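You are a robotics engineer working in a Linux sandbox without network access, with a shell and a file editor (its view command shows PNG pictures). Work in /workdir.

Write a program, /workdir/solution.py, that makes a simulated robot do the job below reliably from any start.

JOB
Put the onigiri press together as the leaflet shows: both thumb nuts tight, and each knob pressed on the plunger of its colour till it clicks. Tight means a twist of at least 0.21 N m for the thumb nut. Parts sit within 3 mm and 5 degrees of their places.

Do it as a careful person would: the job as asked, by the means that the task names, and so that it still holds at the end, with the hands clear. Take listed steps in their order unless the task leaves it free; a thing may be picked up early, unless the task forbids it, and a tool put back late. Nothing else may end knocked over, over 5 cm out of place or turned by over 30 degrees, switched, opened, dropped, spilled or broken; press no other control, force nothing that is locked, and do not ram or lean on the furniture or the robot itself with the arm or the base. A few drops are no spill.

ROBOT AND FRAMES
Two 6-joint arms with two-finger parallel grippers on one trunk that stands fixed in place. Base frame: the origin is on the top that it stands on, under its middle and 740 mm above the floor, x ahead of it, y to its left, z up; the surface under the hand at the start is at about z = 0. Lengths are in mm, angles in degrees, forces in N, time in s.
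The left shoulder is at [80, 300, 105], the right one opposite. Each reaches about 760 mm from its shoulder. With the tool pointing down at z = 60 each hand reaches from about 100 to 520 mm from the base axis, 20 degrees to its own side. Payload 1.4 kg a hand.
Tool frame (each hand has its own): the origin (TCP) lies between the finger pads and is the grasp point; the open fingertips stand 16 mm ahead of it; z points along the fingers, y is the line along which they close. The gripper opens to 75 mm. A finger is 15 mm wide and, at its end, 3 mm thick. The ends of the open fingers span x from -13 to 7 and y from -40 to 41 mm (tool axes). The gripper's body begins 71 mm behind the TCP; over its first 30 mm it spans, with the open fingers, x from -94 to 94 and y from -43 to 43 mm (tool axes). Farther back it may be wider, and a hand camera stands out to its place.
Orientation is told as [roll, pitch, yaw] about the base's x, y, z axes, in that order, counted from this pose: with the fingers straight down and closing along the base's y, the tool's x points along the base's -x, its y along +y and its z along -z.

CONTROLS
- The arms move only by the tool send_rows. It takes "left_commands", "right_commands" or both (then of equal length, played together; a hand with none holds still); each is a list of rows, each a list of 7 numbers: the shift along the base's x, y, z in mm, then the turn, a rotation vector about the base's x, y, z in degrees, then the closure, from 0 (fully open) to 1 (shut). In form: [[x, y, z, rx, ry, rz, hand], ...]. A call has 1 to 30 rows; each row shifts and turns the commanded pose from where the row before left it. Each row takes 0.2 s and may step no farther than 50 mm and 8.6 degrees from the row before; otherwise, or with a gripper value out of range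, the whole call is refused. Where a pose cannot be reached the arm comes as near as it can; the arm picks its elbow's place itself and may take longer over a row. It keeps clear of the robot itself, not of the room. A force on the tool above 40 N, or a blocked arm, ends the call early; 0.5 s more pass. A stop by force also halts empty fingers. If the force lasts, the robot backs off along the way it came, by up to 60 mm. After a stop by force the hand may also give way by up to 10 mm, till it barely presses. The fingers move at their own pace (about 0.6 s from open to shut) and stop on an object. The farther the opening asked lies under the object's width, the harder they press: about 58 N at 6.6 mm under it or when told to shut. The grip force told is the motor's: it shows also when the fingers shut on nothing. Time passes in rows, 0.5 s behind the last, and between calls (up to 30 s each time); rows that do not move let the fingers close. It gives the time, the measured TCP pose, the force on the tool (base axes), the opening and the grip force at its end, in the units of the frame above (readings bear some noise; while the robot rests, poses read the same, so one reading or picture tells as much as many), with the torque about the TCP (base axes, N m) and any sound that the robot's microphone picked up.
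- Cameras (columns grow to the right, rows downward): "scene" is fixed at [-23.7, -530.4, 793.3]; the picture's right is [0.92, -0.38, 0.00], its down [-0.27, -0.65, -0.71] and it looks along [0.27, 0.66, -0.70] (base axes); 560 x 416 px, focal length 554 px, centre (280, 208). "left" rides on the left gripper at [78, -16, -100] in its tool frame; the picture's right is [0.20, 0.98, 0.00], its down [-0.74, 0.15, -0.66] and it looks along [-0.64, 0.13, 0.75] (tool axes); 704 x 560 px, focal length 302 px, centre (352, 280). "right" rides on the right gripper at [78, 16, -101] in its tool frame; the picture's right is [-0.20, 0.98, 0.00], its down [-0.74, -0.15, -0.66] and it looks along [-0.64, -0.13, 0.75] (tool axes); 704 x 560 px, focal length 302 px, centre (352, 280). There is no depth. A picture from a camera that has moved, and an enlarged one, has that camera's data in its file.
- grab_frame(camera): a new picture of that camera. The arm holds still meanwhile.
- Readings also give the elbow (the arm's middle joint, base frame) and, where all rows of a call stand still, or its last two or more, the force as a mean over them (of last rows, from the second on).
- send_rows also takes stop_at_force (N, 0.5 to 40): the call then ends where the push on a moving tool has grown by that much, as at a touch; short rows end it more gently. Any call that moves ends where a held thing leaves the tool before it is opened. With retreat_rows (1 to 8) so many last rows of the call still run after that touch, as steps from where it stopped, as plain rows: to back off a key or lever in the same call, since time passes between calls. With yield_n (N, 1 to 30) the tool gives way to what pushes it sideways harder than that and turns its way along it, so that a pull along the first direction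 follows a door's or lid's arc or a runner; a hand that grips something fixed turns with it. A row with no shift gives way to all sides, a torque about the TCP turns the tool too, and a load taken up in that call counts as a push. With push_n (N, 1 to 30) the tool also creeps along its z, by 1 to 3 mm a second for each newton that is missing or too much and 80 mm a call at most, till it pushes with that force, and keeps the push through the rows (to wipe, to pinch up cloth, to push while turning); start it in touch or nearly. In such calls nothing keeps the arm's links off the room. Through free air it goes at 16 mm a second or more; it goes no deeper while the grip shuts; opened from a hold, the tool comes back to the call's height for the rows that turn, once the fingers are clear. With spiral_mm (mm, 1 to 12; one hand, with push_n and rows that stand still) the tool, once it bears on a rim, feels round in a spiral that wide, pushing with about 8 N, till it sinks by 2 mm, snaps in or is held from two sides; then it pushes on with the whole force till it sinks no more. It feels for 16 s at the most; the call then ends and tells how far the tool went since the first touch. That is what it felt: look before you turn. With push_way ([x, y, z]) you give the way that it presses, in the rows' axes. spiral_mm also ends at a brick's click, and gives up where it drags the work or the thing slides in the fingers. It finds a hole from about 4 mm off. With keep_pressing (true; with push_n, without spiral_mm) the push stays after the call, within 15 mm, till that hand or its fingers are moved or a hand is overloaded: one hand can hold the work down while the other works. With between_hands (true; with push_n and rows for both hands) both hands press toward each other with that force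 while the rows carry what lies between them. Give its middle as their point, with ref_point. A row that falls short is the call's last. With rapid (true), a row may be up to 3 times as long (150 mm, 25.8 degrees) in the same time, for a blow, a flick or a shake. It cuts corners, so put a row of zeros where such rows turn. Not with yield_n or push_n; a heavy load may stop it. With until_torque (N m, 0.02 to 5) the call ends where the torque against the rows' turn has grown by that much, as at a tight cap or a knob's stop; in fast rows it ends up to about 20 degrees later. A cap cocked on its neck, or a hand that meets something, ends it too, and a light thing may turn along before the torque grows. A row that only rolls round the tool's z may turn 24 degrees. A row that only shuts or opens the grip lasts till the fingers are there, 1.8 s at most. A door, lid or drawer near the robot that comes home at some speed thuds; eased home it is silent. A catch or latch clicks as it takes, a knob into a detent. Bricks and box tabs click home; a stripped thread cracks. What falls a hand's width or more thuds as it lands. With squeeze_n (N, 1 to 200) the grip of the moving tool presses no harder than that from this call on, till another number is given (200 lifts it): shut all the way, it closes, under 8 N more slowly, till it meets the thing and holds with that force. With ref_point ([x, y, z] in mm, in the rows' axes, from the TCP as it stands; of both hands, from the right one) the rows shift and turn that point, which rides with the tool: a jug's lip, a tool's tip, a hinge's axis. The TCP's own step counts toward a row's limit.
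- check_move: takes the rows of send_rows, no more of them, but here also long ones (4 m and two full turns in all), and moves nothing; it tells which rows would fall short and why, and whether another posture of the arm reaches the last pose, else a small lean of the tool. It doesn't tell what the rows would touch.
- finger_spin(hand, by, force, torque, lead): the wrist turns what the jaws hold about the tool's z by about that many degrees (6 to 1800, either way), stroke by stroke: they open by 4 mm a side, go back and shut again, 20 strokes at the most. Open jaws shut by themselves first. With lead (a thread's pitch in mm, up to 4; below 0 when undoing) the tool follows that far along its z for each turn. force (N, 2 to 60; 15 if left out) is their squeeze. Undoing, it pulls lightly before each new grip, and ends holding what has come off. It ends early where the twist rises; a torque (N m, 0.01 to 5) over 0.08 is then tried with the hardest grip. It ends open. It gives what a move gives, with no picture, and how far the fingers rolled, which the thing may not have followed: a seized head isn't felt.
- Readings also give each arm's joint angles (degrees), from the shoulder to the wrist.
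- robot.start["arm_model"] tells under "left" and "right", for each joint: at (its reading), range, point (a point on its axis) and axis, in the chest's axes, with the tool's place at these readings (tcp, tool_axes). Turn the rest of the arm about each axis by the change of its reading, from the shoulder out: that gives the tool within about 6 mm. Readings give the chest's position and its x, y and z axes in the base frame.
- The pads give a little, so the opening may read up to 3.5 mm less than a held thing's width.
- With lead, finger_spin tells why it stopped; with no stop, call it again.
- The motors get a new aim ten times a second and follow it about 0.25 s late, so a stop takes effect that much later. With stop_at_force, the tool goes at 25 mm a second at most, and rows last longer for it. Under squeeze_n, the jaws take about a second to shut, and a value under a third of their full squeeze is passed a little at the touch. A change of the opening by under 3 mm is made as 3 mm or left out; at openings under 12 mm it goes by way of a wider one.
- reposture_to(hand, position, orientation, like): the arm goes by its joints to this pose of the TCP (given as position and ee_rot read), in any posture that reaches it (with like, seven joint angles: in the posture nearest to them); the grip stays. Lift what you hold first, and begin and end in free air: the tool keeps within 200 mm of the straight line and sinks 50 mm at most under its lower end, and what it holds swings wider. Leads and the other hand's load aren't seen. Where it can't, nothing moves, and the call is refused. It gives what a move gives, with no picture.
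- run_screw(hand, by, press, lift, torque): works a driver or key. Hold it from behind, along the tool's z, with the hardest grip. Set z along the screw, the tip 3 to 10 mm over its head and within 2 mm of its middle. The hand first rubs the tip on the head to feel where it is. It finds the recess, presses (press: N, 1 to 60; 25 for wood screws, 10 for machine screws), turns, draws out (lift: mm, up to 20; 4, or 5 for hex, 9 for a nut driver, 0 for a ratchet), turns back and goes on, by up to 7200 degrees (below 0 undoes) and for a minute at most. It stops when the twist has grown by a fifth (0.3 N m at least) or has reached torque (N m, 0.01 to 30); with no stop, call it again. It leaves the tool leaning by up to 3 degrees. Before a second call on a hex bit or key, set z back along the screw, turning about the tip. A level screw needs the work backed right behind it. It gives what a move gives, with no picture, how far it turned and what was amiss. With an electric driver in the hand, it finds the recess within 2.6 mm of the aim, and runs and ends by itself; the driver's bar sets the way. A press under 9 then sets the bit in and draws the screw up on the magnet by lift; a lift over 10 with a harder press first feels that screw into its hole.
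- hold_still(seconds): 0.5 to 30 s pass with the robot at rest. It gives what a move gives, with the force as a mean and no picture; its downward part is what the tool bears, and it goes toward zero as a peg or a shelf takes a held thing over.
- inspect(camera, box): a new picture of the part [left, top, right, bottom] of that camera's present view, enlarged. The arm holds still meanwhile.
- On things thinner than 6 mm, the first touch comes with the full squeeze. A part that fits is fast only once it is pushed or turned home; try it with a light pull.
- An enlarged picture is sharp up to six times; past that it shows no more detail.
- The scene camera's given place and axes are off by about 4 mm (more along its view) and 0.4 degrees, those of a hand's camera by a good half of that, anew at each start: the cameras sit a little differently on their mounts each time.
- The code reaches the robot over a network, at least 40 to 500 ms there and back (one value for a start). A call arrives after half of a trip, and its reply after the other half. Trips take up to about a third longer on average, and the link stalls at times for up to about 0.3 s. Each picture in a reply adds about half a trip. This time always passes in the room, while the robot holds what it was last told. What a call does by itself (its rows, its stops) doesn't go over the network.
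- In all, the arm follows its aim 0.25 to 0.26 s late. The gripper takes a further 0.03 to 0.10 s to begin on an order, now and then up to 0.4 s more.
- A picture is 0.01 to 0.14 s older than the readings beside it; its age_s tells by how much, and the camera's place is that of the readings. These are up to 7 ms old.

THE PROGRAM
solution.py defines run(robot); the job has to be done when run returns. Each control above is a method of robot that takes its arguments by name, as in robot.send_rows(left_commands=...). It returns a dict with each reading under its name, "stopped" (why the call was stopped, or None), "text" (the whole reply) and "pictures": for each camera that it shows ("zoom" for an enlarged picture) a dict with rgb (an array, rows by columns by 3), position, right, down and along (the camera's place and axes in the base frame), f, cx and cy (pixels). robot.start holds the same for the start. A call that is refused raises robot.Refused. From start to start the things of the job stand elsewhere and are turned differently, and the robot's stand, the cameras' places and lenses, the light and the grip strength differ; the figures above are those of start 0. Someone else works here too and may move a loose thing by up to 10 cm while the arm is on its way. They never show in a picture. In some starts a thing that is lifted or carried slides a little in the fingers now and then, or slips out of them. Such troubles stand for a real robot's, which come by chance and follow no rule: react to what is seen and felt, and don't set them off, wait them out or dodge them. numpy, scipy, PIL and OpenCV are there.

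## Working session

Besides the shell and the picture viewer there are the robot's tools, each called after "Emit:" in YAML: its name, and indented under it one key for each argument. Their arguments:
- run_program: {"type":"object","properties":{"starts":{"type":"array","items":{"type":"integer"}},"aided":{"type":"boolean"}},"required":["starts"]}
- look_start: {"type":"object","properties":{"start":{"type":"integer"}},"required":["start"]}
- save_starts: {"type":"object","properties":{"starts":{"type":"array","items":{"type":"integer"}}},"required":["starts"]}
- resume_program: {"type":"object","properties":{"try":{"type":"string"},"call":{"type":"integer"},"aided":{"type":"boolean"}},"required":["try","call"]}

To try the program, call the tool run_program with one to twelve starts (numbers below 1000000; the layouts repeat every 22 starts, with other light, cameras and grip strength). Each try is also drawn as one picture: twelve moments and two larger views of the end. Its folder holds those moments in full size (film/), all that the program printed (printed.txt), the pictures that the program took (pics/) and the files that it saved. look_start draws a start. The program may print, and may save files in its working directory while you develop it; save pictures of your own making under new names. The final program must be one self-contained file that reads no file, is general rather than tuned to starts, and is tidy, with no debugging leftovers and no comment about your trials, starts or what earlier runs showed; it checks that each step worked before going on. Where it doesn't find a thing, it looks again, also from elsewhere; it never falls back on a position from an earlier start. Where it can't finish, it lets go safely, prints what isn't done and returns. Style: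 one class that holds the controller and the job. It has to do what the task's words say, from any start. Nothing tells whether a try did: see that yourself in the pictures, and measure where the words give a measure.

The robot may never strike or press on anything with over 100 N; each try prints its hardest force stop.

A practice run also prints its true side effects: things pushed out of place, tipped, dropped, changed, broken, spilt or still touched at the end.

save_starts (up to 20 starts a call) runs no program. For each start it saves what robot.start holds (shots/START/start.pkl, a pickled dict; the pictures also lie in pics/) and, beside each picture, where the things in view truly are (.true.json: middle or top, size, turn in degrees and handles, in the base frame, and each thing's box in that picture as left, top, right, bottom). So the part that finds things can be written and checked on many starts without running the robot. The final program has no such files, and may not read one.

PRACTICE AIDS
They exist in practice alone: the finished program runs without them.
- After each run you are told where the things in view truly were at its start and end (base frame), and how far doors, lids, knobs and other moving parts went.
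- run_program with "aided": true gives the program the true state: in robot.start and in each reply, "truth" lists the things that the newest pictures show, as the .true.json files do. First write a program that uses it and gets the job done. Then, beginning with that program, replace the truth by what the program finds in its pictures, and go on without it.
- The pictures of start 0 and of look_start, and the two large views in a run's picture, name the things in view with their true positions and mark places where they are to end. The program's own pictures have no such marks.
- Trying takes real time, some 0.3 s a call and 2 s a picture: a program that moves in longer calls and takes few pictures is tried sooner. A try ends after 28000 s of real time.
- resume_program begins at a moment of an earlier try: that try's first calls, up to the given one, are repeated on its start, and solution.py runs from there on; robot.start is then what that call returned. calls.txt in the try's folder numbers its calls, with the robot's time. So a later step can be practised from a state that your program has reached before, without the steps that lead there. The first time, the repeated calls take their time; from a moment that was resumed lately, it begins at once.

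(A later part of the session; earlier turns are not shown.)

```bash
cd /workdir && cat s/a_geom.py s/b_models.py
```

```text
"""Puts the onigiri press together with the left arm and its hand camera.

Lengths are in mm and angles in degrees. A pose is a 4 x 4 matrix, and a twist is six numbers: a
shift and a rotation vector, both in the axes of the pose that it changes.
"""
import re
from itertools import product
from types import SimpleNamespace as Record

import cv2
import numpy as np
from scipy.spatial.transform import Rotation

cv2.setNumThreads(1)

DOWN = np.diag([-1.0, 1.0, -1.0])
UP = np.array([0.0, 0.0, 1.0])


# ---------------------------------------------------------------- poses

def frame(shift=(0, 0, 0), turn=(0, 0, 0)):
    """The pose with this origin and this rotation vector or rotation matrix."""
    pose, turn = np.eye(4), np.asarray(turn, float)
    pose[:3, :3] = turn if turn.ndim == 2 else cv2.Rodrigues(np.radians(turn))[0]
    pose[:3, 3] = shift
    return pose


def flat(x=0, y=0, z=0, yaw=0):
    return frame((x, y, z), (0, 0, yaw))


def twisted(twist):
    return frame(twist[:3], twist[3:])


def inverse(pose):
    return frame(-pose[:3, 3] @ pose[:3, :3], pose[:3, :3].T)


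def rotation_vector(matrix):
    return Rotation.from_matrix(matrix).as_rotvec(degrees=True)


def gap(start, end):
    """The twist that leads from one pose to the other."""
    step = inverse(start) @ end
    return np.r_[step[:3, 3], rotation_vector(step[:3, :3])]


def adjoint(pose):
    """Turns a twist in the pose's own axes into one in the axes that the pose is given in."""
    turn = pose[:3, :3]
    lever = np.radians(np.cross(pose[:3, 3], turn.T).T)
    return np.block([[turn, lever], [np.zeros((3, 3)), turn]])


def place(pose, points):
    return np.asarray(points, float) @ pose[:3, :3].T + pose[:3, 3]


def length(vector):
    return np.linalg.norm(vector, axis=-1)


def unit(vector):
    return vector / (length(vector)[..., None] + 1e-12)


def heading(pose):
    return np.degrees(np.arctan2(pose[1, 0], pose[0, 0]))


def lean(pose):
    """The angle between the pose's z axis and the vertical."""
    return np.degrees(np.arccos(np.clip(pose[2, 2], -1, 1)))


def settled(pose):
    """Where a part that is let go on the table comes to rest: upright, unless it leans far over."""
    if lean(pose) > 45:
        return pose
    upright = frame(turn=lean(pose) * unit(np.cross(pose[:3, 2], UP))) @ pose
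    return flat(*pose[:2, 3], yaw=heading(upright))


def polar(radius, angle):
    return radius * np.array([np.cos(np.radians(angle)), np.sin(np.radians(angle))]).T


def straight(start, end, shift=10, turn=4):
    """Evenly spaced poses after start up to end."""
    step = gap(start, end)
    count = int(max(length(step[:3]) / shift, length(step[3:]) / turn)) + 1
    return [start @ twisted(step * (i + 1) / count) for i in range(count)]


# ---------------------------------------------------------------- shapes of the parts

COLOURS = {'heart': 'pink', 'triangle': 'yellow', 'round': 'green'}
PITCH, POST, PIN = 63.0, 116.0, 31.5
SLAB_TOP, SHOULDER, THREAD_TOP = 20.0, 90.8, 114.0
PLATE_TOP, STUD_TOP, RING_TOP, STEM_TOP = 10.7, 17.0, 36.0, 90.0
BAR_TOP, NUT_TOP, KNOB_TOP = 11.0, 18.0, 30.0
NUT_LEAD_IN, KNOB_BORE = 4.2, 14.0
TIGHT = 0.5  # N m as the motors read it, the joints' friction included

# The kinds of parts in the leaflet's order, and how far each slides down into its place.
ENTRIES = {'plate': 10, 'ring': 6.5, 'plunger': 29.6, 'bar': 37, 'nut': NUT_LEAD_IN, 'knob': KNOB_BORE}


def arc(centre, radius, first, last, count):
    return centre + polar(radius, np.linspace(first, last, count))


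def circle(radius, count=24):
    return polar(radius, np.arange(count) * 360 / count)


def rectangle(x, y):
    return np.array([[x, -y], [x, y], [-x, y], [-x, -y]], float)


def lobes(shape):
    """The circles (x, y, radius) at the corners of a plunger's foot."""
    if shape == 'round':
        return [(0, 0, 21.0)]
    if shape == 'triangle':
        return [(*polar(16.04, angle), 8.54) for angle in (-30, 90, 210)]
    return [(0, -15.74, 4.8), (10.3, 7.93, 12.13), (-10.3, 7.93, 12.13)]


def outline(shape, margin):
    """The outline of a plunger's foot, widened by the margin."""
    corners = [((x, y), radius + margin) for x, y, radius in lobes(shape)]
    if shape == 'round':
        return circle(corners[0][1], 32)
    if shape == 'triangle':
        return np.vstack([arc(*corner, first, first + 120, 8)
                          for corner, first in zip(corners, (-90, 30, 150))])
    tip, lobe = corners[:2]
    notch = np.degrees(np.arccos(-min(lobe[0][0] / lobe[1], 0.999)))
    half = np.vstack([arc(*tip, -90, -40, 4), arc(*lobe, -40, notch, 12)])
    return np.vstack([half, (half * [-1, 1])[-2:0:-1]])


def solid(sections, paint, x=0, tube=False):
    """The mesh through (outline, height) sections; an edge is two ends and two face normals."""
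    ring = np.array([np.c_[points + [x, 0], np.full(len(points), z)] for points, z in sections])
    if tube:
        ring = np.concatenate([ring, ring[:1]])
    else:
        ring = np.concatenate([0 * ring[:1] + ring[0].mean(0), ring, 0 * ring[:1] + ring[-1].mean(0)])
    onward = np.roll(ring, -1, 1)
    normal = unit(np.cross(onward[1:] - ring[:-1], ring[1:] - onward[:-1]))
    faces = np.concatenate([np.stack([ring[:-1], onward[:-1], onward[1:]], 2),
                            np.stack([ring[:-1], onward[1:], ring[1:]], 2)]).reshape(-1, 3, 3)
    level = np.stack([ring[:-1], onward[:-1], np.roll(normal, 1, 0), normal], 2)
    upright = np.stack([ring[:-1], ring[1:], np.roll(normal, 1, 1), normal], 2)
    edges = np.concatenate([level, upright] if tube else [level[1:], upright[1:-1]])
    return Record(faces=faces, paint=np.full(len(faces), paint), edges=edges.reshape(-1, 4, 3))


def lathe(profile, paint, x=0, count=24):
    return solid([(circle(radius, count), z) for radius, z in profile], paint, x)


def prism(points, bottom, top, paint):
    return solid([(points, bottom), (points, top)], paint)


def hole(radius, x, z):
    rim = np.c_[circle(radius) + [x, 0], np.full(24, z)]
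    onward = np.roll(rim, -1, 0)
    edges = np.stack([rim, onward, 0 * rim + UP, unit([x, 0, z] - (rim + onward) / 2)], 1)
    return Record(faces=np.zeros((0, 3, 3)), paint=np.full(0, ''), edges=edges)


def joined(*meshes):
    return Record(**{key: np.concatenate([vars(mesh)[key] for mesh in meshes])
                     for key in ('faces', 'paint', 'edges')})


def block(x, y, bottom, top, radius=0, half=(0, 0)):
    """An upright box with round corners, for distances: middle, half sizes and corner radius."""
    return [x, y, (bottom + top) / 2, *half, (top - bottom) / 2, radius]


def shape_blocks(shape, margin, bottom, top, x=0):
    circles = lobes(shape) + ([] if shape == 'round' else [(0, 0, 16.5)])
    return [block(x + a, b, bottom, top, radius + margin) for a, b, radius in circles]


def base_model():
    meshes = [solid([(rectangle(134, 43), 3.4), (rectangle(134, 43), SLAB_TOP - 1.6),
                     (rectangle(132.4, 41.4), SLAB_TOP)], 'red')]
    blocks = [block(0, 0, 0, SLAB_TOP, half=(134, 43))]
    for side in (-1, 1):
        meshes += [lathe([(9, SLAB_TOP), (9, SHOULDER), (4, SHOULDER), (4, THREAD_TOP - 1.5),
                          (2.8, THREAD_TOP)], '', side * POST),
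                   lathe([(3.4, SLAB_TOP), (3.4, SLAB_TOP + 5), (1.7, SLAB_TOP + 9)], '',
                         side * PIN, 12)]
        blocks += [block(side * POST, 0, 0, SHOULDER, 9), block(side * POST, 0, 0, THREAD_TOP, 4),
                   block(side * PIN, 0, 0, SLAB_TOP + 10, 4)]
    return joined(*meshes), blocks


def plate_model():
    meshes = [prism(rectangle(98, 28), 0, PLATE_TOP, 'grey')]
    meshes += [hole(4.55, x, PLATE_TOP) for x in (-PIN, PIN)]
    blocks = [block(0, 0, 0, PLATE_TOP, half=(98, 28))]
    for shape, x in zip(COLOURS, (-PITCH, 0, PITCH)):
        steps = (0.1, PLATE_TOP), (0.1, 14.1), (-1.7, STUD_TOP)
        meshes.append(solid([(outline(shape, margin), z) for margin, z in steps], COLOURS[shape], x))
        blocks += shape_blocks(shape, 0, 0, STUD_TOP, x)
    return joined(*meshes), blocks


def ring_model(shape):
    steps = (4, 0), (4, RING_TOP), (2.7, RING_TOP), (1.2, RING_TOP - 6.8), (1.2, 0)
    mesh = solid([(outline(shape, margin), z) for margin, z in steps], COLOURS[shape], tube=True)
    return mesh, shape_blocks(shape, 4, 0, RING_TOP)


def plunger_model(shape):
    mesh = joined(prism(outline(shape, 0), 0, 6.1, COLOURS[shape]),
                  lathe([(6.05, 6.1), (6.05, 82.4), (2.7, STEM_TOP)], COLOURS[shape]))
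    return mesh, shape_blocks(shape, 0, 0, 6.1) + [block(0, 0, 0, STEM_TOP, 6)]


def bar_model():
    mesh = joined(prism(rectangle(132, 16), 0, BAR_TOP, 'wood'),
                  *[hole(7.2, x, BAR_TOP) for x in (-PITCH, 0, PITCH)],
                  *[hole(4.6, x, BAR_TOP) for x in (-POST, POST)])
    return mesh, [block(0, 0, 0, BAR_TOP, half=(132, 16))]


def nut_model():
    mesh = joined(lathe([(9, 0), (9, 6)], 'grey', count=16),
                  prism(circle(15.5, 8), 6, NUT_TOP, 'grey'), hole(4.25, 0, NUT_TOP))
    return mesh, [block(0, 0, 0, 6, 9), block(0, 0, 6, NUT_TOP, 15.5)]


def knob_model(shape):
    profile = (11.8, 0), (11.8, 18), (15.6, 18), (15.6, 25.2), (12, KNOB_TOP)
    mesh = lathe(profile, COLOURS[shape], count=32)
    return mesh, [block(0, 0, 0, 18, 11.8), block(0, 0, 18, KNOB_TOP, 15.6)]


def make_parts():
    """Every part by name. It looks the same after a turn by its period; 0 means any turn."""
    periods = {'heart': 360, 'triangle': 120, 'round': 0}
    table = [('base', 'base', None, 180, base_model()), ('mould plate', 'plate', None, 360, plate_model()),
             ('guide bar', 'bar', None, 180, bar_model())]
    for shape in COLOURS:
        table += [(shape + ' ring', 'ring', shape, periods[shape], ring_model(shape)),
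                  (shape + ' plunger', 'plunger', shape, periods[shape], plunger_model(shape)),
                  (COLOURS[shape] + ' knob', 'knob', shape, 0, knob_model(shape))]
    table += [(which + ' thumb nut', 'nut', None, 45, nut_model()) for which in ('first', 'second')]
    parts = {}
    for name, kind, shape, period, (mesh, blocks) in table:
        corners = np.unique(mesh.faces.reshape(-1, 3).round(2), axis=0)
        parts[name] = Record(name=name, kind=kind, shape=shape, period=period, mesh=mesh,
                             blocks=np.array(blocks, float), corners=corners,
                             middle=UP * corners[:, 2].max() / 2, parent=None, pose=None, sure=False,
                             score=0, fast=False, fallen=False, colours=0, seen=0)
    return parts


def finger_sections(opening, side, margin=0):
    """One finger as (outline, z) sections in the tool's axes."""
    sections = []
    for z, back, thick in ((-50, -56, 24), (-6, -21, 8), (16 + margin, -5.5, 3)):
        middle = [(back + 6) / 2, side * (opening + thick) / 2]
        sections.append((rectangle((6 - back) / 2 + margin, thick / 2 + margin) + middle, z))
    return sections


def gripper_faces(opening):
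    """Triangles that cover the gripper as its camera sees it, in the tool's axes."""
    body = prism(rectangle(52, max(opening / 2 + 28, 48)) - [42, 0], -95, -48, '')
    return joined(body, *[solid(finger_sections(opening, side, 1.5), '') for side in (-1, 1)]).faces
```

```bash
cd /workdir && cat s/c_vision.py s/d_arm.py s/e_room.py
```

```text
# ---------------------------------------------------------------- pictures

def make_view(picture):
    """A picture with its lens and the pose of its camera as the motors read it."""
    axes = Rotation.from_matrix(np.stack([picture[key] for key in ('right', 'down', 'along')], 1))
    return Record(rgb=np.asarray(picture['rgb']), f=picture['f'], cache={},
                  centre=np.array([picture['cx'], picture['cy']], float),
                  read=frame(picture['position'], axes.as_matrix()))


def shrunk(view, factor):
    if factor == 1:
        return view
    if factor not in view.cache:
        rgb = cv2.resize(view.rgb, None, fx=1 / factor, fy=1 / factor, interpolation=cv2.INTER_AREA)
        view.cache[factor] = Record(rgb=rgb, f=view.f / factor, centre=view.centre / factor, cache={})
    return view.cache[factor]


def pixels(view, points):
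    return points[..., :2] / np.maximum(points[..., 2:], 1) * view.f + view.centre


def in_picture(view, points, border=3):
    spots = pixels(view, points)
    size = np.array(view.rgb.shape[1::-1])
    return (points[:, 2] > 20) & (spots > border).all(1) & (spots < size - border).all(1)


def hidden(points, faces):
    """Which points lie behind one of the triangles, all in the camera's axes."""
    normal = np.cross(faces[:, 1] - faces[:, 0], faces[:, 2] - faces[:, 0])
    offset = (normal * faces[:, 0]).sum(1)
    front = offset < -1e-6
    faces, normal = faces[front], normal[front] / offset[front, None]
    points = np.float32(points - 0.4 * unit(points))
    behind = points @ np.float32(normal.T) > 1
    for i in range(3):
        behind &= points @ np.float32(np.cross(faces[:, i], faces[:, (i + 1) % 3]).T) <= 0
    return behind.any(1)


def edge_points(view, mesh, pose, cover):
    """Points along the visible edges, their normals in the picture, which are mere creases, and their share."""
    ends = place(pose, mesh.edges[:, :2])
    normals = mesh.edges[:, 2:] @ pose[:3, :3].T
    facing = (normals * ends.sum(1)[:, None]).sum(2) < 0
    crease = facing.all(1) & ((normals[:, 0] * normals[:, 1]).sum(1) < 0.82)
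    drawn = np.flatnonzero(((facing[:, 0] != facing[:, 1]) | crease) & (ends[:, :, 2] > 20).all(1))
    spans = np.diff(pixels(view, ends[drawn]), axis=1)[:, 0]
    reach = np.r_[0, np.cumsum(length(spans))]
    marks = np.arange(2, reach[-1], max(4, reach[-1] / 900))
    which = np.searchsorted(reach, marks) - 1
    along = ((marks - reach[which]) / length(spans)[which])[:, None]
    points = mesh.edges[drawn[which], 0] * (1 - along) + mesh.edges[drawn[which], 1] * along
    seen = place(pose, points)
    own = ~hidden(seen, place(pose, mesh.faces))
    shown = own & in_picture(view, seen)
    shown[shown] = ~hidden(seen[shown], cover)
    share = (seen[shown, 2] ** 2).sum() / max((seen[own, 2] ** 2).sum(), 1)
    return points[shown], unit(spans[which[shown], ::-1] * [1, -1]), crease[drawn[which[shown]]], share


def edge_strength(view, spots, normals):
    """The change of colour across each normal, at a row of spots for each."""
    if 'slopes' not in view.cache:
        lab = cv2.cvtColor(np.float32(view.rgb) / 255, cv2.COLOR_RGB2Lab) * np.float32([0.7, 1, 1])
        lab = cv2.GaussianBlur(lab, (0, 0), 0.8)
        view.cache['slopes'] = cv2.Sobel(lab, -1, 1, 0) / 8, cv2.Sobel(lab, -1, 0, 1) / 8
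    across, down = [cv2.remap(slope, np.float32(spots - 0.5), None, cv2.INTER_LINEAR)
                    for slope in view.cache['slopes']]
    return length(across * normals[:, None, :1] + down * normals[:, None, 1:])


def best_shift(view, spots, normals, radius):
    """The shift in the picture that lays the spots on edges best."""
    steps = np.arange(-int(radius), int(radius) + 1)
    shifts = np.stack(np.meshgrid(steps, steps), -1).reshape(-1, 2)
    score = np.tanh(edge_strength(view, spots[:, None] + shifts, normals) / 4).mean(0)
    return shifts[np.argmax(score - 0.04 * (length(shifts) / radius) ** 2)]


def nearest_edges(view, spots, normals, radius):
    """How far along its normal each spot lies from an edge, and how clear that edge is."""
    steps = np.arange(-radius - 1, radius + 1.1, 0.5)
    rows = spots[:, None] + steps[:, None] * normals[:, None]
    sideways = (normals[:, ::-1] * [1, -1])[:, None]
    strength = np.mean([edge_strength(view, rows + side * sideways, normals)
                        for side in (-1.5, 0, 1.5)], 0)
    before, here, after = strength[:, :-2], strength[:, 1:-1], strength[:, 2:]
    peak = (here >= before) & (here > after)
    best = np.argmax(peak * np.tanh(here / 6) * np.exp(-0.7 * (steps[1:-1] / radius) ** 2), 1)
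    pick = np.arange(len(best)), best
    bend = np.minimum(before[pick] - 2 * here[pick] + after[pick], -1e-6)
    between = 0.25 * (before[pick] - after[pick]) / bend * peak[pick]
    return steps[best + 1] + between, np.tanh(here[pick] / 4) ** 2 * peak[pick]


def fit_edges(view, mesh, guess, spread, cover):
    """Lays a mesh on the picture's edges, from a guess of its pose with this covariance.

    Gives the pose in the camera's axes, the picture's own evidence as an information matrix and
    vector about the guess, the share of edges in view and the share of those that were found.
    """
    middle = mesh.edges[:, 0].mean(0)
    moves = adjoint(frame(-middle))[:3]
    doubt = 2.5 * np.sqrt(np.linalg.eigvalsh(moves @ spread @ moves.T)[-1])
    doubt *= view.f / max(length(place(guess, middle)), 60)
    coarse = 4 if doubt > 40 else 2 if doubt > 16 else 1
    rounds = [(factor, radius) for factor in (4, 2) if factor <= coarse for radius in (6, 4)]
    rounds += [(1, radius) for radius in ((5, 3, 2, 2) if rounds else (6, 4, 3, 2, 2))]
    prior, pose = np.linalg.inv(spread + 1e-6 * np.eye(6)), guess
    for number, (factor, radius) in enumerate(rounds):
        small = shrunk(view, factor)
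        points, normals, creases, share = edge_points(small, mesh, pose, cover)
        if len(points) < 10:
            return None
        goals = pixels(small, place(pose, points))
        if number == 0 and doubt > 3:
            goals = goals + best_shift(small, goals[::2], normals[::2], min(doubt / factor, 22))
        misses, clarity = nearest_edges(small, goals, normals, radius)
        goals = goals + misses[:, None] * normals
        for step in range(4):
            seen = place(pose, points)
            errors = ((goals - pixels(small, seen)) * normals).sum(1)
            slope = np.c_[normals, -(normals * seen[:, :2]).sum(1) / seen[:, 2]] * small.f / seen[:, 2:]
            slope = slope @ pose[:3, :3]
            slope = np.c_[slope, np.radians(np.cross(points, slope))]
            weights = clarity / (1 + (4 * (errors if step else misses) / radius) ** 2) / 4
            information = slope.T @ (slope * weights[:, None])
            offset = gap(guess, pose)
            pull = slope.T @ (weights * errors)
            pose = pose @ twisted(np.linalg.solve(information + prior, pull - prior @ offset))
    found, counts = np.sqrt(clarity) * (abs(errors) < 1.2), np.where(creases, 0.35, 1)
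    thirds = [np.average(found[third], weights=counts[third])
              for third in np.array_split(np.argsort(points[:, 0]), 3)]
    return Record(pose=pose, information=information, pull=pull + information @ offset, share=share,
                  quality=0.7 * np.mean(thirds) + 0.3 * min(thirds), points=points, errors=errors)


def paint_maps(view):
    """For each paint, how much every pixel looks like it, from 0 to 1."""
    if 'paints' not in view.cache:
        smooth = cv2.GaussianBlur(np.float32(view.rgb) / 255, (0, 0), 1)
        hue, rich, bright = cv2.split(cv2.cvtColor(smooth, cv2.COLOR_RGB2HSV))
        hue = np.where(hue > 270, hue - 360, hue)

        def ramp(values, *marks):
            return np.float32(np.interp(values, marks, (0, 1, 1, 0)[:len(marks)]))

        lit = ramp(bright, 0.06, 0.14)
        view.cache['paints'] = {
            'red': ramp(hue, -40, -25, 8, 16) * ramp(rich, 0.12, 0.25) * lit,
            'pink': ramp(hue, -75, -55, -6, 4) * ramp(rich, 0.05, 0.14) * lit,
            'yellow': ramp(hue + 25 * np.minimum(rich, 0.9), 48, 56, 85, 95) * ramp(rich, 0.2, 0.4) * lit,
            'green': ramp(hue, 65, 85, 150, 170) * ramp(rich, 0.08, 0.2) * lit,
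            'wood': ramp(hue, 24, 42, 52, 62) * ramp(rich, 0.1, 0.2, 0.62, 0.75) * lit,
            'grey': 1 - ramp(rich * (bright + 0.1), 0.1, 0.2) * lit,
        }
        view.cache['paints']['grey'] *= 1 - ramp(bright, 0.7, 0.85)
    return view.cache['paints']


def fill(canvas, triangles, value=1):
    for corners in np.int32(np.clip(triangles, -2000, 4000) * 4):
        cv2.fillConvexPoly(canvas, corners, int(value), shift=2)
    return canvas


def silhouette(view, faces):
    """The pixels that triangles in the camera's axes cover."""
    faces = faces[(faces[:, :, 2] > 5).all(1)]
    return fill(np.zeros(view.rgb.shape[:2], np.uint8), pixels(view, faces) - 0.5)


def colour_match(view, mesh, pose, cover):
    """How well the picture shows the mesh's paints on its visible faces."""
    painted = mesh.paint != ''
    faces, paints = place(pose, mesh.faces[painted]), mesh.paint[painted]
    sizes = -(np.cross(faces[:, 1] - faces[:, 0], faces[:, 2] - faces[:, 0]) * unit(faces.mean(1))).sum(1)
    random = np.random.default_rng(0)
    which = random.choice(len(faces), 300, p=np.maximum(sizes, 0) / np.maximum(sizes, 0).sum())
    points = (faces[which] * random.dirichlet((1, 1, 1), 300)[:, :, None]).sum(1)
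    shown = in_picture(view, points) & ~hidden(points, np.concatenate([cover, place(pose, mesh.faces)]))
    spots, maps = pixels(view, points[shown]).astype(int), paint_maps(view)
    values = [maps[paint][row, column] for paint, (column, row) in zip(paints[which[shown]], spots)]
    return np.mean(values) if values else 0.0


def candidates(view, camera, part, rest, blocked, count=3):
    """Poses on the table at which the part, resting that way, would explain the picture's colours.

    The picture is mapped onto a level plane through the part, where its template is slid and turned.
    """
    scale, eye = 4 if part.kind in ('base', 'bar') else 2, camera[:3, 3]
    painted = ~np.isin(part.mesh.paint, ['', 'grey'] if part.kind == 'plate' else [''])
    faces, paints = place(rest, part.mesh.faces[painted]), part.mesh.paint[painted]
    radius, level = length(faces[..., :2]).max(), min(faces[..., 2].max(), 20)
    corner, size = np.array([-80.0, -320.0]), (760 // scale, 1160 // scale)
    lens = np.array([[view.f, 0, view.centre[0] - 0.5], [0, view.f, view.centre[1] - 0.5], [0, 0, 1]])
    mapping = lens @ camera[:3, :3].T @ np.c_[scale * np.eye(3)[:, :2], np.r_[corner, level] - eye]

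    def from_above(image):
        return cv2.warpPerspective(np.float32(image), mapping, size,
                                   flags=cv2.INTER_LINEAR | cv2.WARP_INVERSE_MAP)

    columns, rows = np.meshgrid(np.arange(size[0]), np.arange(size[1]))
    depth = mapping[2, 0] * columns + mapping[2, 1] * rows + mapping[2, 2]
    free = from_above(blocked == 0) * (depth > 40) * (depth < 600)
    maps = {paint: from_above(paint_maps(view)[paint]) * free for paint in dict.fromkeys(paints)}
    if part.kind in ('base', 'bar'):
        windows = [cv2.boundingRect(np.uint8(free > 0.5))]
    else:
        central = maps[paints[len(paints) // 2]]
        blobs = cv2.morphologyEx(np.uint8(central > 0.5), cv2.MORPH_OPEN, np.ones((2, 2)))
        windows = [blob[:4] for blob in cv2.connectedComponentsWithStats(blobs)[2][1:] if blob[4] > 90]
    period = part.period if lean(rest) < 1 or lean(rest) > 179 else 360
    yaws = np.arange(0, period or 1, 4 if radius > 100 else 8 if radius > 60 else 15)
    found = []
    for left, top, width, height in windows:
        if min(width, height) < 5:
            continue
        middle = corner + scale * np.array([left + width / 2, top + height / 2])
        centre = faces[..., 2].mean()
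        anchor = eye[:2] + (middle - eye[:2]) * (eye[2] - centre) / (eye[2] - level)
        for yaw in yaws:
            points = place(flat(*anchor, yaw=yaw), faces) - eye
            stretch = (level - eye[2]) / np.minimum(points[..., 2:], -30)
            spots = (eye[:2] + points[..., :2] * stretch - middle) / scale
            half = np.int32(abs(spots).max((0, 1))) + 5
            labels = np.zeros(2 * half[::-1] + 1, np.uint8)
            for label, paint in enumerate(maps, 1):
                fill(labels, spots[paints == paint] + half, label)
            low = np.maximum([left, top] - half, 0)
            crop = np.s_[low[1]:top + height + half[1], low[0]:left + width + half[0]]

            def total(image, template):
                return cv2.filter2D(np.float32(image[crop]), -1, np.float32(template) / template.sum(),
                                    borderType=cv2.BORDER_CONSTANT)

            score = 0
            for label, paint in enumerate(maps, 1):
                inside = np.uint8(labels == label)
                around = cv2.dilate(inside, np.ones((16 // scale + 1,) * 2)) - inside
                shown = total(free, inside)
                score += (total(maps[paint], inside) / np.maximum(shown, 0.6)
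                          - total(maps[paint], around) / np.maximum(total(free, around), 0.5))
            _, best, _, spot = cv2.minMaxLoc(score / len(maps))
            moved = (corner + scale * (low + spot) - middle) * (eye[2] - centre) / (eye[2] - level)
            found.append((best, anchor + moved, yaw))
    chosen = []
    for score, spot, yaw in sorted(found, key=lambda entry: -entry[0]):
        alike = [length(spot - other) < 25 and abs((yaw - turn + period / 2) % (period or 1) - period / 2) < 25
                 for _, other, turn in chosen]
        if score > (0.25 if part.kind == 'bar' else 0.5) and len(chosen) < count and not any(alike):
            chosen.append((score, spot, yaw))
    return [(score, flat(*spot, yaw=yaw) @ rest) for score, spot, yaw in chosen]


# ---------------------------------------------------------------- the left arm

ARM_FOOT = np.array([60.0, 300.0, 0.0])
SHOULDER_AT = np.array([20.0, 105.0])
UPPER_ARM, FOREARM, FOREARM_BEND, WRIST = 264.0, 252.2, 13.76, 74.0
TCP_FROM_WRIST = np.array([44.0, 0.0, 166.3])
ARM_JOINTS = [0, 1, 3, 4, 5, 6]
STIFFNESS = np.array([80.0, 80.0, 80.0, 8.0, 8.0, 6.0])  # N m per radian

# What the readings miss: joint offsets, the sag of three joints, a twist of the arm's foot, and a
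# twist of the tool that holds only near the present posture.
OFFSETS, SAG, FOOT, LOCAL = slice(0, 6), slice(6, 9), slice(9, 15), slice(15, 21)
ERROR_MEAN = np.r_[np.zeros(6), 0.06, 0.0, 0.37, 0, 0, -1, 0, -0.9, 0, np.zeros(6)]
ERROR_SPREAD = np.r_[0.4, 0.8, 1.2, 1.5, 1.2, 2.2, 0.06, 0.15, 0.25, 5, 2.5, 2.5, 0.2, 0.3, 0.1,
                     [0.5] * 3, [0.2] * 3]


def link_ends(joints):
    """The elbow, the forearm's end and the wrist as (reach, height), for joint angles (..., 6)."""
    upper = joints[..., 1]
    slopes = np.radians([upper, upper + joints[..., 2] - FOREARM_BEND, joints[..., 1:4].sum(-1)])
    links = [size * np.stack([np.sin(slope), np.cos(slope)], -1)
             for size, slope in zip((UPPER_ARM, FOREARM, WRIST), slopes)]
    return SHOULDER_AT + np.cumsum(links, 0)


def tool_poses(joints):
    """The tool's poses for joint angles (n, 6)."""
    swing = Rotation.from_euler('z', -joints[:, :1], degrees=True)
    angles = np.c_[joints[:, 1:4].sum(1) - 180, joints[:, 4] - 90, joints[:, 5]]
    poses = np.tile(np.eye(4), (len(joints), 1, 1))
    poses[:, :3, :3] = (swing * Rotation.from_euler('YXZ', angles, degrees=True)).as_matrix() @ DOWN
    reach, height = link_ends(joints)[2].T
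    poses[:, :3, 3] = (ARM_FOOT + swing.apply(np.c_[reach, 0 * reach, height])
                       + poses[:, :3, :3] @ TCP_FROM_WRIST)
    return poses


def joint_angles(poses):
    """The joint angles for tool poses (n, 4, 4), elbow up, and straight if the arm is too short."""
    wrist = poses[:, :3, 3] - poses[:, :3, :3] @ TCP_FROM_WRIST - ARM_FOOT
    swing = -np.arctan2(wrist[:, 1], wrist[:, 0])
    hand = Rotation.from_euler('z', swing[:, None]).as_matrix() @ poses[:, :3, :3] @ DOWN
    pitch = np.pi + np.arctan2(hand[:, 0, 2], hand[:, 2, 2])
    tilt = np.pi / 2 - np.arcsin(np.clip(hand[:, 1, 2], -1, 1))
    roll = np.arctan2(hand[:, 1, 0], hand[:, 1, 1])
    reach = length(wrist[:, :2]) - SHOULDER_AT[0] - WRIST * np.sin(pitch)
    height = wrist[:, 2] - SHOULDER_AT[1] - WRIST * np.cos(pitch)
    cosine = (reach ** 2 + height ** 2 - UPPER_ARM ** 2 - FOREARM ** 2) / (2 * UPPER_ARM * FOREARM)
    bend = np.arccos(np.clip(cosine, -1, 1))
    upper = np.arctan2(reach, height) - np.arctan2(FOREARM * np.sin(bend), UPPER_ARM + FOREARM * cosine)
    elbow = bend + np.radians(FOREARM_BEND)
    return np.degrees(np.c_[swing, upper, elbow, pitch - upper - elbow, tilt, roll])


def wrist_balls(poses):
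    """For tool poses (n, 4, 4), the centres of balls round the wrist's motors, and their radii."""
    wrist = poses[:, :3, 3] - poses[:, :3, :3] @ TCP_FROM_WRIST
    across = unit(np.cross(UP, wrist - ARM_FOOT))
    outward = unit(np.cross(poses[:, :3, 2], across))
    back = np.cross(outward, across)
    steps = np.stack([48 * outward, 75 * outward, 40 * (outward + back), WRIST * back], 1)
    return wrist[:, None] + steps, np.array([35, 36, 36, 45])


def joint_errors(joints, errors):
    """How far the true joint angles lie from the readings: offsets, and sag under the arm's weight."""
    elbow, forearm, wrist = link_ends(joints)[..., 0]
    tool = tool_poses(joints)
    hand = length(place(inverse(frame(ARM_FOOT)), (tool @ [-40, 0, -100, 1])[:, :3])[:, :2])
    weights = np.array([13, 10, 7, 9])[:, None] / 1000
    levers = np.array([(SHOULDER_AT[0] + elbow) / 2, (elbow + forearm) / 2, wrist, hand])
    torques = [(weights * (levers - pivot))[first:].sum(0)
               for first, pivot in enumerate((SHOULDER_AT[0], elbow, forearm))]
    deviation = np.tile(errors[OFFSETS], (len(joints), 1))
    deviation[:, 1:4] += np.transpose(torques) * errors[SAG]
    return deviation


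def foot_error(errors):
    return frame(ARM_FOOT) @ twisted(errors[FOOT]) @ frame(-ARM_FOOT)


def true_poses(joints, errors):
    """Where the tool truly is when the motors read these joint angles."""
    return foot_error(errors) @ tool_poses(joints + joint_errors(joints, errors)) @ twisted(errors[LOCAL])


def motor_angles(poses, errors):
    """The readings of the joints at which the tool truly has these poses."""
    true = joint_angles(inverse(foot_error(errors)) @ np.asarray(poses) @ inverse(twisted(errors[LOCAL])))
    return true - joint_errors(true, errors)


def yielding(joints, point, force):
    """How far the soft joints give way when a point of the tool presses down with this force."""
    heights = (tool_poses(joints + np.r_[np.zeros((1, 6)), 0.1 * np.eye(6)]) @ np.r_[point, 1])[:, 2]
    levers = (heights[1:] - heights[0]) / np.radians(0.1) / 1000
    return np.degrees(force * levers / STIFFNESS)


# ---------------------------------------------------------------- room to move, and ways to grip

LEAFLET_LEAN = 36
ROBOT_BLOCKS = np.array([block(60, 300, 0, 14, half=(36, 100)), block(60, 300, 0, 60, 42), block(60, 300, 60, 130, 48), block(60, 300, 130, 300, 26),
                         block(60, -300, 0, 400, 95), block(0, 0, 0, 65, 54), block(0, 0, 65, 125, 42), block(-25, 0, 125, 220, 42),
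                         block(-75, 0, 220, 400, 60)])
AVOIDED_BLOCKS = np.array([block(60, 300, 0, 400, 72), block(60, 300, 0, 72, 34, (9, 78)),
                           block(0, 0, 0, 400, 62)])

# For each kind: the height at which it is gripped, the point between the pads that goes there,
# and the shifts of the grip along the part.
GRIPS = {'plate': (6, (0, 0, 12), (0, -30, 30)), 'bar': (6, (0, 0, 12), (0, -32, 32, -63, 63)),
         'ring': (25, (-3, 0, 5), ()), 'plunger': (56, (-3, 0, 4), ()),
         'nut': (12, (-2, 0, 8), ()), 'knob': (21.5, (-2, 0, 5), ())}


def block_distances(points, blocks):
    """How far each point (..., 3) lies outside the nearest of the blocks."""
    beyond = abs(points[..., None, :] - blocks[:, :3]) - blocks[:, 3:6]
    level = beyond[..., :2]
    outside = np.stack([length(np.maximum(level, 0)) + np.minimum(level.max(-1), 0) - blocks[:, 6],
                        beyond[..., 2]], -1)
    return (length(np.maximum(outside, 0)) + np.minimum(outside.max(-1), 0)).min(-1)


def gripper_balls(opening):
    """Balls (x, y, z, radius) that outline the gripper and its camera, in the tool's axes."""
    balls = []
    for z in (16, 11, 5, -2, -10, -20, -30, -40, -50):
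        back, thick = np.interp(z, (-50, -6, 16), (-56, -21, -5.5)), np.interp(z, (-50, -6, 16), (24, 8, 3))
        balls += [(x, side * (opening / 2 + y), z, 0) for side in (-1, 1) for y in (0, thick)
                  for x in np.linspace(back, 6, 3 if z > -25 else 5)]
    wide = max(opening / 2 + 25, 43) - 8
    balls += [(x, y, -60, 8) for x in np.linspace(-86, -2, 7) for y in np.linspace(-wide, wide, 7)]
    balls += [(x, y, -71, 8) for x in np.linspace(-86, -2, 5) for y in (-35, 0, 35)]
    balls += [(80, -16, -101, 17), (55, -13, -101, 8), (30, -10, -101, 8), (5, -6, -101, 8), (-78, 0, -85, 18)]
    balls += [(-44, 0, z, 32) for z in (-95, -120, -145, -170)]
    return np.array(balls, float)


def spread_out(poses, points):
    """The points (m, 3) placed by each of the poses (n, 4, 4)."""
    poses = np.asarray(poses)
    return points @ poses[:, :3, :3].transpose(0, 2, 1) + poses[:, None, :3, 3]


def lowest(poses, balls):
    """For each pose, the height of the lowest of the balls."""
    return (spread_out(poses, balls[:, :3])[..., 2] - balls[:, 3]).min(1)


def elbow_room(poses):
    """Roughly how far each tool pose lies outside the zone round its own body that the robot avoids."""
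    balls = gripper_balls(75)[::2]
    return (block_distances(spread_out(poses, balls[:, :3]), AVOIDED_BLOCKS) - balls[:, 3]).min(1)


def part_balls(part):
    """Points that outline a part, as balls in its own axes."""
    points = [part.corners[::max(len(part.corners) // 70, 1)]]
    for x, y, z, a, b, height, radius in part.blocks:
        levels = np.linspace(z - height, z + height, int(height // 6) + 2)
        around = circle(radius, 8) if radius else [(u, v) for u in np.linspace(-a, a, 23) for v in (-b, 0, b)]
        points.append([(x + u, y + v, level) for u, v in around for level in levels])
    points = np.concatenate(points)
    return np.c_[points, np.zeros(len(points))]


def closing_lines(part):
    """The lines across the part: the jaws' axes (y closes), the width, and how far the contacts are offset."""
    height, _, shifts = GRIPS[part.kind]
    if part.kind in ('plate', 'bar'):
        return [(flat(shift, 0, height, yaw), 2 * part.blocks[0, 4], 0) for yaw in (0, 180) for shift in shifts]
    if part.kind == 'ring':
        corners, yaws = np.add(lobes(part.shape), [0, 0, 4]), range(0, 360, 10 if part.period else 15)
    elif part.kind == 'nut':
        corners, yaws = np.c_[circle(15.5, 8), np.zeros(8)], np.arange(22.5, 380, 15)
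    else:
        corners, yaws = np.array([(0, 0, part.blocks[-1, 6])]), range(0, 360, 15)
    lines = []
    for yaw in yaws:
        along, across = polar(1, yaw), polar(1, yaw + 90)
        reaches = [corners[:, :2] @ (side * across) + corners[:, 2] for side in (1, -1)]
        touches = [corners[reach > reach.max() - 0.3, :2] @ along for reach in reaches]
        low, high = max(map(min, touches)), min(map(max, touches))
        middle = along * (low + high) / 2 + across * (reaches[0].max() - reaches[1].max()) / 2
        if low - high < 8:
            lines.append((flat(*middle, height, yaw), reaches[0].max() + reaches[1].max(), max(low - high, 0)))
    if part.kind in ('nut', 'knob'):
        lines += [(frame(part.middle, (turn, 0, 0)), 2 * part.middle[2], 0) for turn in (90, -90)]
    return lines


def grips(part):
    """All ways to grip the part, as arrays: the tool's pose in the part's axes, tilted about the closing line."""
    pads, rows = np.array(GRIPS[part.kind][1], float), []
    lines = closing_lines(part)
    for tilt, shallow in product(range(-180, 180, 5), (False, True)):
        if shallow and (abs(tilt) < 35 or pads[2] > 10):
            continue
        tool = frame(turn=(0, -tilt, 0)) @ frame(turn=DOWN) @ frame((0, 0, -12) if shallow else -pads)
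        tips = place(tool, [(6, 0, 16), (-5.5, 0, 16)])[:, 2].min() + GRIPS[part.kind][0]
        tool = flat(z=max(2.5 - tips, 0) * (abs(tilt) < 60)) @ tool
        for jaws, width, skew in lines:
            square = part.period > 0 and skew < 0.3 and jaws[2, 2] > 0.5
            cost = length(jaws[:2, 3]) / 50 + skew / 3 + shallow
            rows.append((jaws @ tool, jaws, width, tilt if jaws[2, 2] > 0.5 else 180, square, cost))
    return Record(**dict(zip(('pose', 'jaws', 'width', 'tilt', 'square', 'cost'), map(np.array, zip(*rows)))))


def chosen(ways, index):
    """One of the ways, or some of them."""
    return Record(**{key: values[index] for key, values in vars(ways).items()})
```

```bash
cd /workdir && cat s/f_belief.py
```

```text
# ---------------------------------------------------------------- the controller and the job

ON_TABLE = np.array([1, 1, 0.01, 0.01, 0.01, 1])
Trouble = RuntimeError


def read_pose(reply, hand='left'):
    turn = Rotation.from_euler('xyz', reply[hand + '_ee_rot'], degrees=True)
    return frame(reply[hand + '_position'], turn.as_matrix() @ DOWN)


def closure_for(opening):
    return float(np.clip(1 - opening / 75.5, 0, 1))


def rows_through(poses, closure):
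    """The robot's rows that lead from the first pose through the others."""
    return [[*map(float, (end - start)[:3, 3]), *map(float, rotation_vector(end[:3, :3] @ start[:3, :3].T)),
             closure] for start, end in zip(poses, poses[1:])]


class PressAssembler:
    """Finds the parts, keeps one Kalman filter over them and the arm's errors, and does the job."""

    def __init__(self, robot):
        self.robot, self.reply = robot, robot.start
        self.command, self.closure = read_pose(robot.start), 0.0
        self.limits = np.array(robot.start['arm_model']['left']['range'], float)[ARM_JOINTS]
        self.limits[2, 0] = FOREARM_BEND + 12
        self.lens = make_view(robot.start['pictures']['left'])
        self.frame_size = np.array(self.lens.rgb.shape[1::-1], float)
        self.mount = inverse(self.command) @ self.lens.read
        self.leaflet, self.reached, self.visited = 520, 0, []
        self.width, self.snapped, self.halt, self.work_area = 0, False, None, None
        self.parts = make_parts()
        self.base, self.plate, self.bar = [self.parts[name] for name in ('base', 'mould plate', 'guide bar')]
        self.tool = Record(joints=joint_angles(self.command[None])[0])
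        self.camera = Record(parent=self.tool, pose=self.mount)
        self.nodes = [self.camera, *self.parts.values()]
        self.errors = ERROR_MEAN.copy()
        for number, node in enumerate(self.nodes):
            node.slot = slice(len(self.errors) + 6 * number, len(self.errors) + 6 * number + 6)
        spread = np.r_[ERROR_SPREAD, [1.4] * 3, [0.13] * 3, np.zeros(6 * len(self.parts))]
        self.covariance = np.diag(spread ** 2)
        self.follow(self.command)

    # ------------------------------------------------------------ what is believed

    def follow(self, reading):
        """Takes in a new reading of the tool's pose."""
        joints = joint_angles(reading[None])
        kept = np.exp(-length(joints[0] - self.tool.joints) / 40)
        self.errors[LOCAL] *= kept
        self.covariance[LOCAL] *= kept
        self.covariance[:, LOCAL] *= kept
        self.covariance[LOCAL, LOCAL] += np.diag((1 - kept ** 2) * ERROR_SPREAD[LOCAL] ** 2)
        self.tool.joints, self.tool.reading = joints[0], reading
        self.tool.true = self.tool.slope = None

    def locate(self, node):
        """A node's true pose, and how that twists with the filter's state."""
        slope = np.zeros((6, len(self.covariance)))
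        if node is None:
            return np.eye(4), slope
        if node is self.tool:
            joints = node.joints[None]
            if node.true is None:
                node.true = true_poses(joints, self.errors)[0]
            if node.slope is None:
                for i, nudge in enumerate(0.01 * np.eye(len(self.errors))):
                    slope[:, i] = gap(node.true, true_poses(joints, self.errors + nudge)[0]) / 0.01
                node.slope = slope
            return node.true, node.slope
        pose, slope = self.locate(node.parent)
        slope = adjoint(inverse(node.pose)) @ slope
        slope[:, node.slot] += np.eye(6)
        return pose @ node.pose, slope

    def relate(self, origin, node):
        """The same in the axes of another node."""
        (start, start_slope), (end, end_slope) = self.locate(origin), self.locate(node)
        pose = inverse(start) @ end
        return pose, end_slope - adjoint(inverse(pose)) @ start_slope

    def where(self, node, origin=None):
        if origin is not None:
            return inverse(self.where(origin)) @ self.where(node)
        if node is self.tool:
            return self.locate(node)[0]
        return node.pose if node.parent is None else self.where(node.parent) @ node.pose

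    def learn(self, slope, information, pull):
        """The filter's update from evidence on one twist."""
        shared = self.covariance @ slope.T
        gain = shared @ np.linalg.inv(np.eye(6) + information @ slope @ shared)
        step = gain @ pull
        self.covariance -= gain @ information @ shared.T
        self.covariance = (self.covariance + self.covariance.T) / 2
        self.errors += step[:len(self.errors)]
        self.tool.true = None
        for node in self.nodes:
            if node.pose is not None:
                node.pose = node.pose @ twisted(step[node.slot])

    def spread_of(self, part, sizes):
        """The covariance of a part's twist, for doubts of these sizes along its parent's axes."""
        axes = adjoint(frame(turn=part.pose[:3, :3].T))
        return axes @ np.diag(np.square(sizes)) @ axes.T

    def loosen(self, part, sizes):
        self.covariance[part.slot, part.slot] += self.spread_of(part, sizes)

    def assume(self, part, parent, pose, sizes):
        """Forgets what was known of a part and takes it to be at this pose."""
        part.parent, part.pose = parent, pose
        self.covariance[part.slot] = self.covariance[:, part.slot] = 0
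        self.loosen(part, sizes)

    def attach(self, part, parent, sizes):
        """From now on the part moves with this parent."""
        change = np.eye(len(self.covariance))
        part.pose, change[part.slot] = self.relate(parent, part)
        part.parent = parent
        self.covariance = change @ self.covariance @ change.T
        self.loosen(part, sizes)

    def constrain(self, part, origin, pose, weights, axes=np.eye(4)):
        """Learns that a part has this pose in the origin's axes, as firmly along each axis as the weights say."""
        twists = adjoint(inverse(axes))
        information = twists.T @ np.diag(weights) @ twists
        present, slope = self.relate(origin, part)
        self.learn(slope, information, information @ gap(present, pose))

    def known(self):
        return [part for part in self.parts.values() if part.sure]

    # ------------------------------------------------------------ seeing

    def cover(self, part, middle):
        """The triangles that may hide a part with this middle, in the camera's axes."""
        faces = [place(inverse(self.camera.pose), gripper_faces(self.reply['left_opening']))]
        size = length(part.corners - part.middle).max()
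        for other in self.known():
            if other is not part:
                pose = self.where(other, self.camera)
                centre, other_size = place(pose, other.middle), length(other.corners - other.middle).max()
                apart = length(unit(centre) - unit(middle))
                if apart < 1.3 * (size / length(middle) + other_size / length(centre)):
                    faces.append(place(pose, other.mesh.faces))
        return np.concatenate(faces)

    def measure(self, view, part, slack):
        """Fits a part in the view, starting where it is believed to be, give or take the slack."""
        guess, slope = self.relate(self.camera, part)
        if in_picture(view, place(guess, part.corners)).mean() < 0.15:
            return None
        cover = self.cover(part, place(guess, part.middle))
        spread = slope @ self.covariance @ slope.T + self.spread_of(part, slack)
        fit = fit_edges(view, part.mesh, guess, spread, cover)
        if fit is None:
            return None
        fit.colour = colour_match(view, part.mesh, fit.pose, cover)
        enough = fit.share > 0.25 and len(fit.points) > 20
        fit.good = enough and fit.quality > 0.5 and fit.colour > 0.45
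        fit.fair = fit.good or enough and fit.quality > 0.42 and fit.quality + fit.colour / 2 > 0.76
        middle = place(fit.pose, part.middle)
        ray = unit(middle) @ fit.pose[:3, :3]
        width = np.ptp(pixels(view, place(fit.pose, fit.points)), axis=0).mean()
        floor = np.diag([0.15 ** 2] * 6)
        floor[:3, :3] += np.outer(ray, ray) * (length(middle) * (0.002 + 0.6 / width)) ** 2
        soften = np.linalg.inv(np.eye(6) + fit.information @ floor)
        fit.slope, fit.information, fit.pull = slope, soften @ fit.information, soften @ fit.pull
        return fit

    def accept(self, part, fit, slack):
        """Learns from a fit. If it is a surprise, the part has moved, and not the camera."""
        def surprise():
            spread = fit.slope @ self.covariance @ fit.slope.T
            weighed = np.linalg.solve(np.eye(6) + fit.information @ spread, fit.pull)
            return weighed @ spread @ weighed

        fit.surprise = surprise()
        if fit.surprise > 16:
            self.loosen(part, 3 * np.asarray(slack))
        self.learn(fit.slope, fit.information, fit.pull)

    def slacks(self, part):
        """How far a part usually shifts unseen, and how far after a mishap, along its parent's axes."""
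        if part.parent is self.tool:
            return np.array([[1.5, 0.3, 1.5, 1, 3, 1], [5, 1, 5, 3, 12, 6]])
        if part.parent is self.base:
            return np.array([0.5 * ON_TABLE, [3, 3, 3, 4, 4, 6]])
        return np.array([2 * ON_TABLE, 8 * ON_TABLE])

    def track(self, view):
        """Refines all known parts from the view, marks those that are gone, and gives the fits."""
        fits = {}
        for part in sorted(self.known(), key=lambda part: part.parent is self.tool):
            slack, wide = self.slacks(part)
            fit = self.measure(view, part, slack)
            if fit and fit.quality < 0.6 and fit.share > 0.4:
                other = self.measure(view, part, wide)
                if other and other.good and other.share > 0.4 and other.quality > max(fit.quality + 0.15, 0.65):
                    self.loosen(part, wide)
                    fit = other
            self.note(view, part, fit)
            if fit and fit.fair:
                self.accept(part, fit, slack)
                fits[part.name] = fit
            elif fit and fit.share > 0.7 and fit.pose[2, 3] < 400 and part.parent is None:
                if part is not self.base or fit.quality < 0.35:
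                    part.sure, part.score = False, 0
        return fits

    def note(self, view, part, fit):
        pass

    def detect(self, view):
        """Searches the table in the view for the parts that are not known for sure."""
        for kinds in (['base'], ['plate'], ['bar'], ['ring', 'plunger', 'knob', 'nut']):
            wanted = [part for part in self.parts.values() if part.kind in kinds and not part.sure]
            if not wanted:
                continue
            faces = [place(self.where(part, self.camera), part.mesh.faces) for part in self.known()]
            faces.append(place(inverse(self.camera.pose), gripper_faces(self.reply['left_opening'])))
            blocked = silhouette(view, np.concatenate(faces))
            finds = [find for part in {(part.kind, part.shape): part for part in wanted}.values()
                     for find in self.sightings(view, part, blocked)]
            for find in sorted(finds, key=lambda find: -find.score):
                def near(part):
                    return part.pose is not None and length((self.where(part) - find.pose)[:2, 3]) < 28

                twins = [part for part in wanted
                         if (part.kind, part.shape) == (find.part.kind, find.part.shape) and not part.sure]
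                rivals = [part for part in self.parts.values() if near(part) and part.parent is None]
                if not twins or any(part.sure or part.score > find.score for part in rivals):
                    continue
                part = min(twins, key=lambda part: (not near(part), part.score))
                if find.score > part.score or find.sure:
                    self.assume(part, None, find.pose, 4 * ON_TABLE)
                    part.score = find.score
                    fit = self.measure(view, part, 0 * ON_TABLE) if find.sure else None
                    if fit and fit.good:
                        self.loosen(part, 20 * ON_TABLE)
                        self.learn(fit.slope, fit.information, fit.pull)
                        part.sure = True

    def sightings(self, view, part, blocked):
        """The places on the table where the view shows this part, each with a score."""
        before, covariance = dict(vars(part)), self.covariance.copy()
        camera, finds = self.where(self.camera), []
        for contrast, pose in candidates(view, camera, part, np.eye(4), blocked):
            self.assume(part, None, pose, 5 * ON_TABLE)
            fit = self.measure(view, part, 0 * ON_TABLE)
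            self.note(view, part, fit, contrast)
            if fit and fit.good:
                seen = place(camera @ fit.pose, part.middle) - camera[:3, 3]
                middle = camera[:3, 3] + seen * (place(pose, part.middle)[2] - camera[2, 3]) / seen[2]
                whole = fit.share > (0.5 if part.kind == 'base' else 0.88)
                finds.append(Record(part=part, pose=flat(*middle[:2], yaw=heading(camera @ fit.pose)),
                                    score=(fit.quality + contrast) * (0.5 + 0.5 * fit.share),
                                    sure=whole and fit.quality > 0.66 and len(fit.points) > 45))
        vars(part).update(before)
        self.covariance = covariance
        return finds
```

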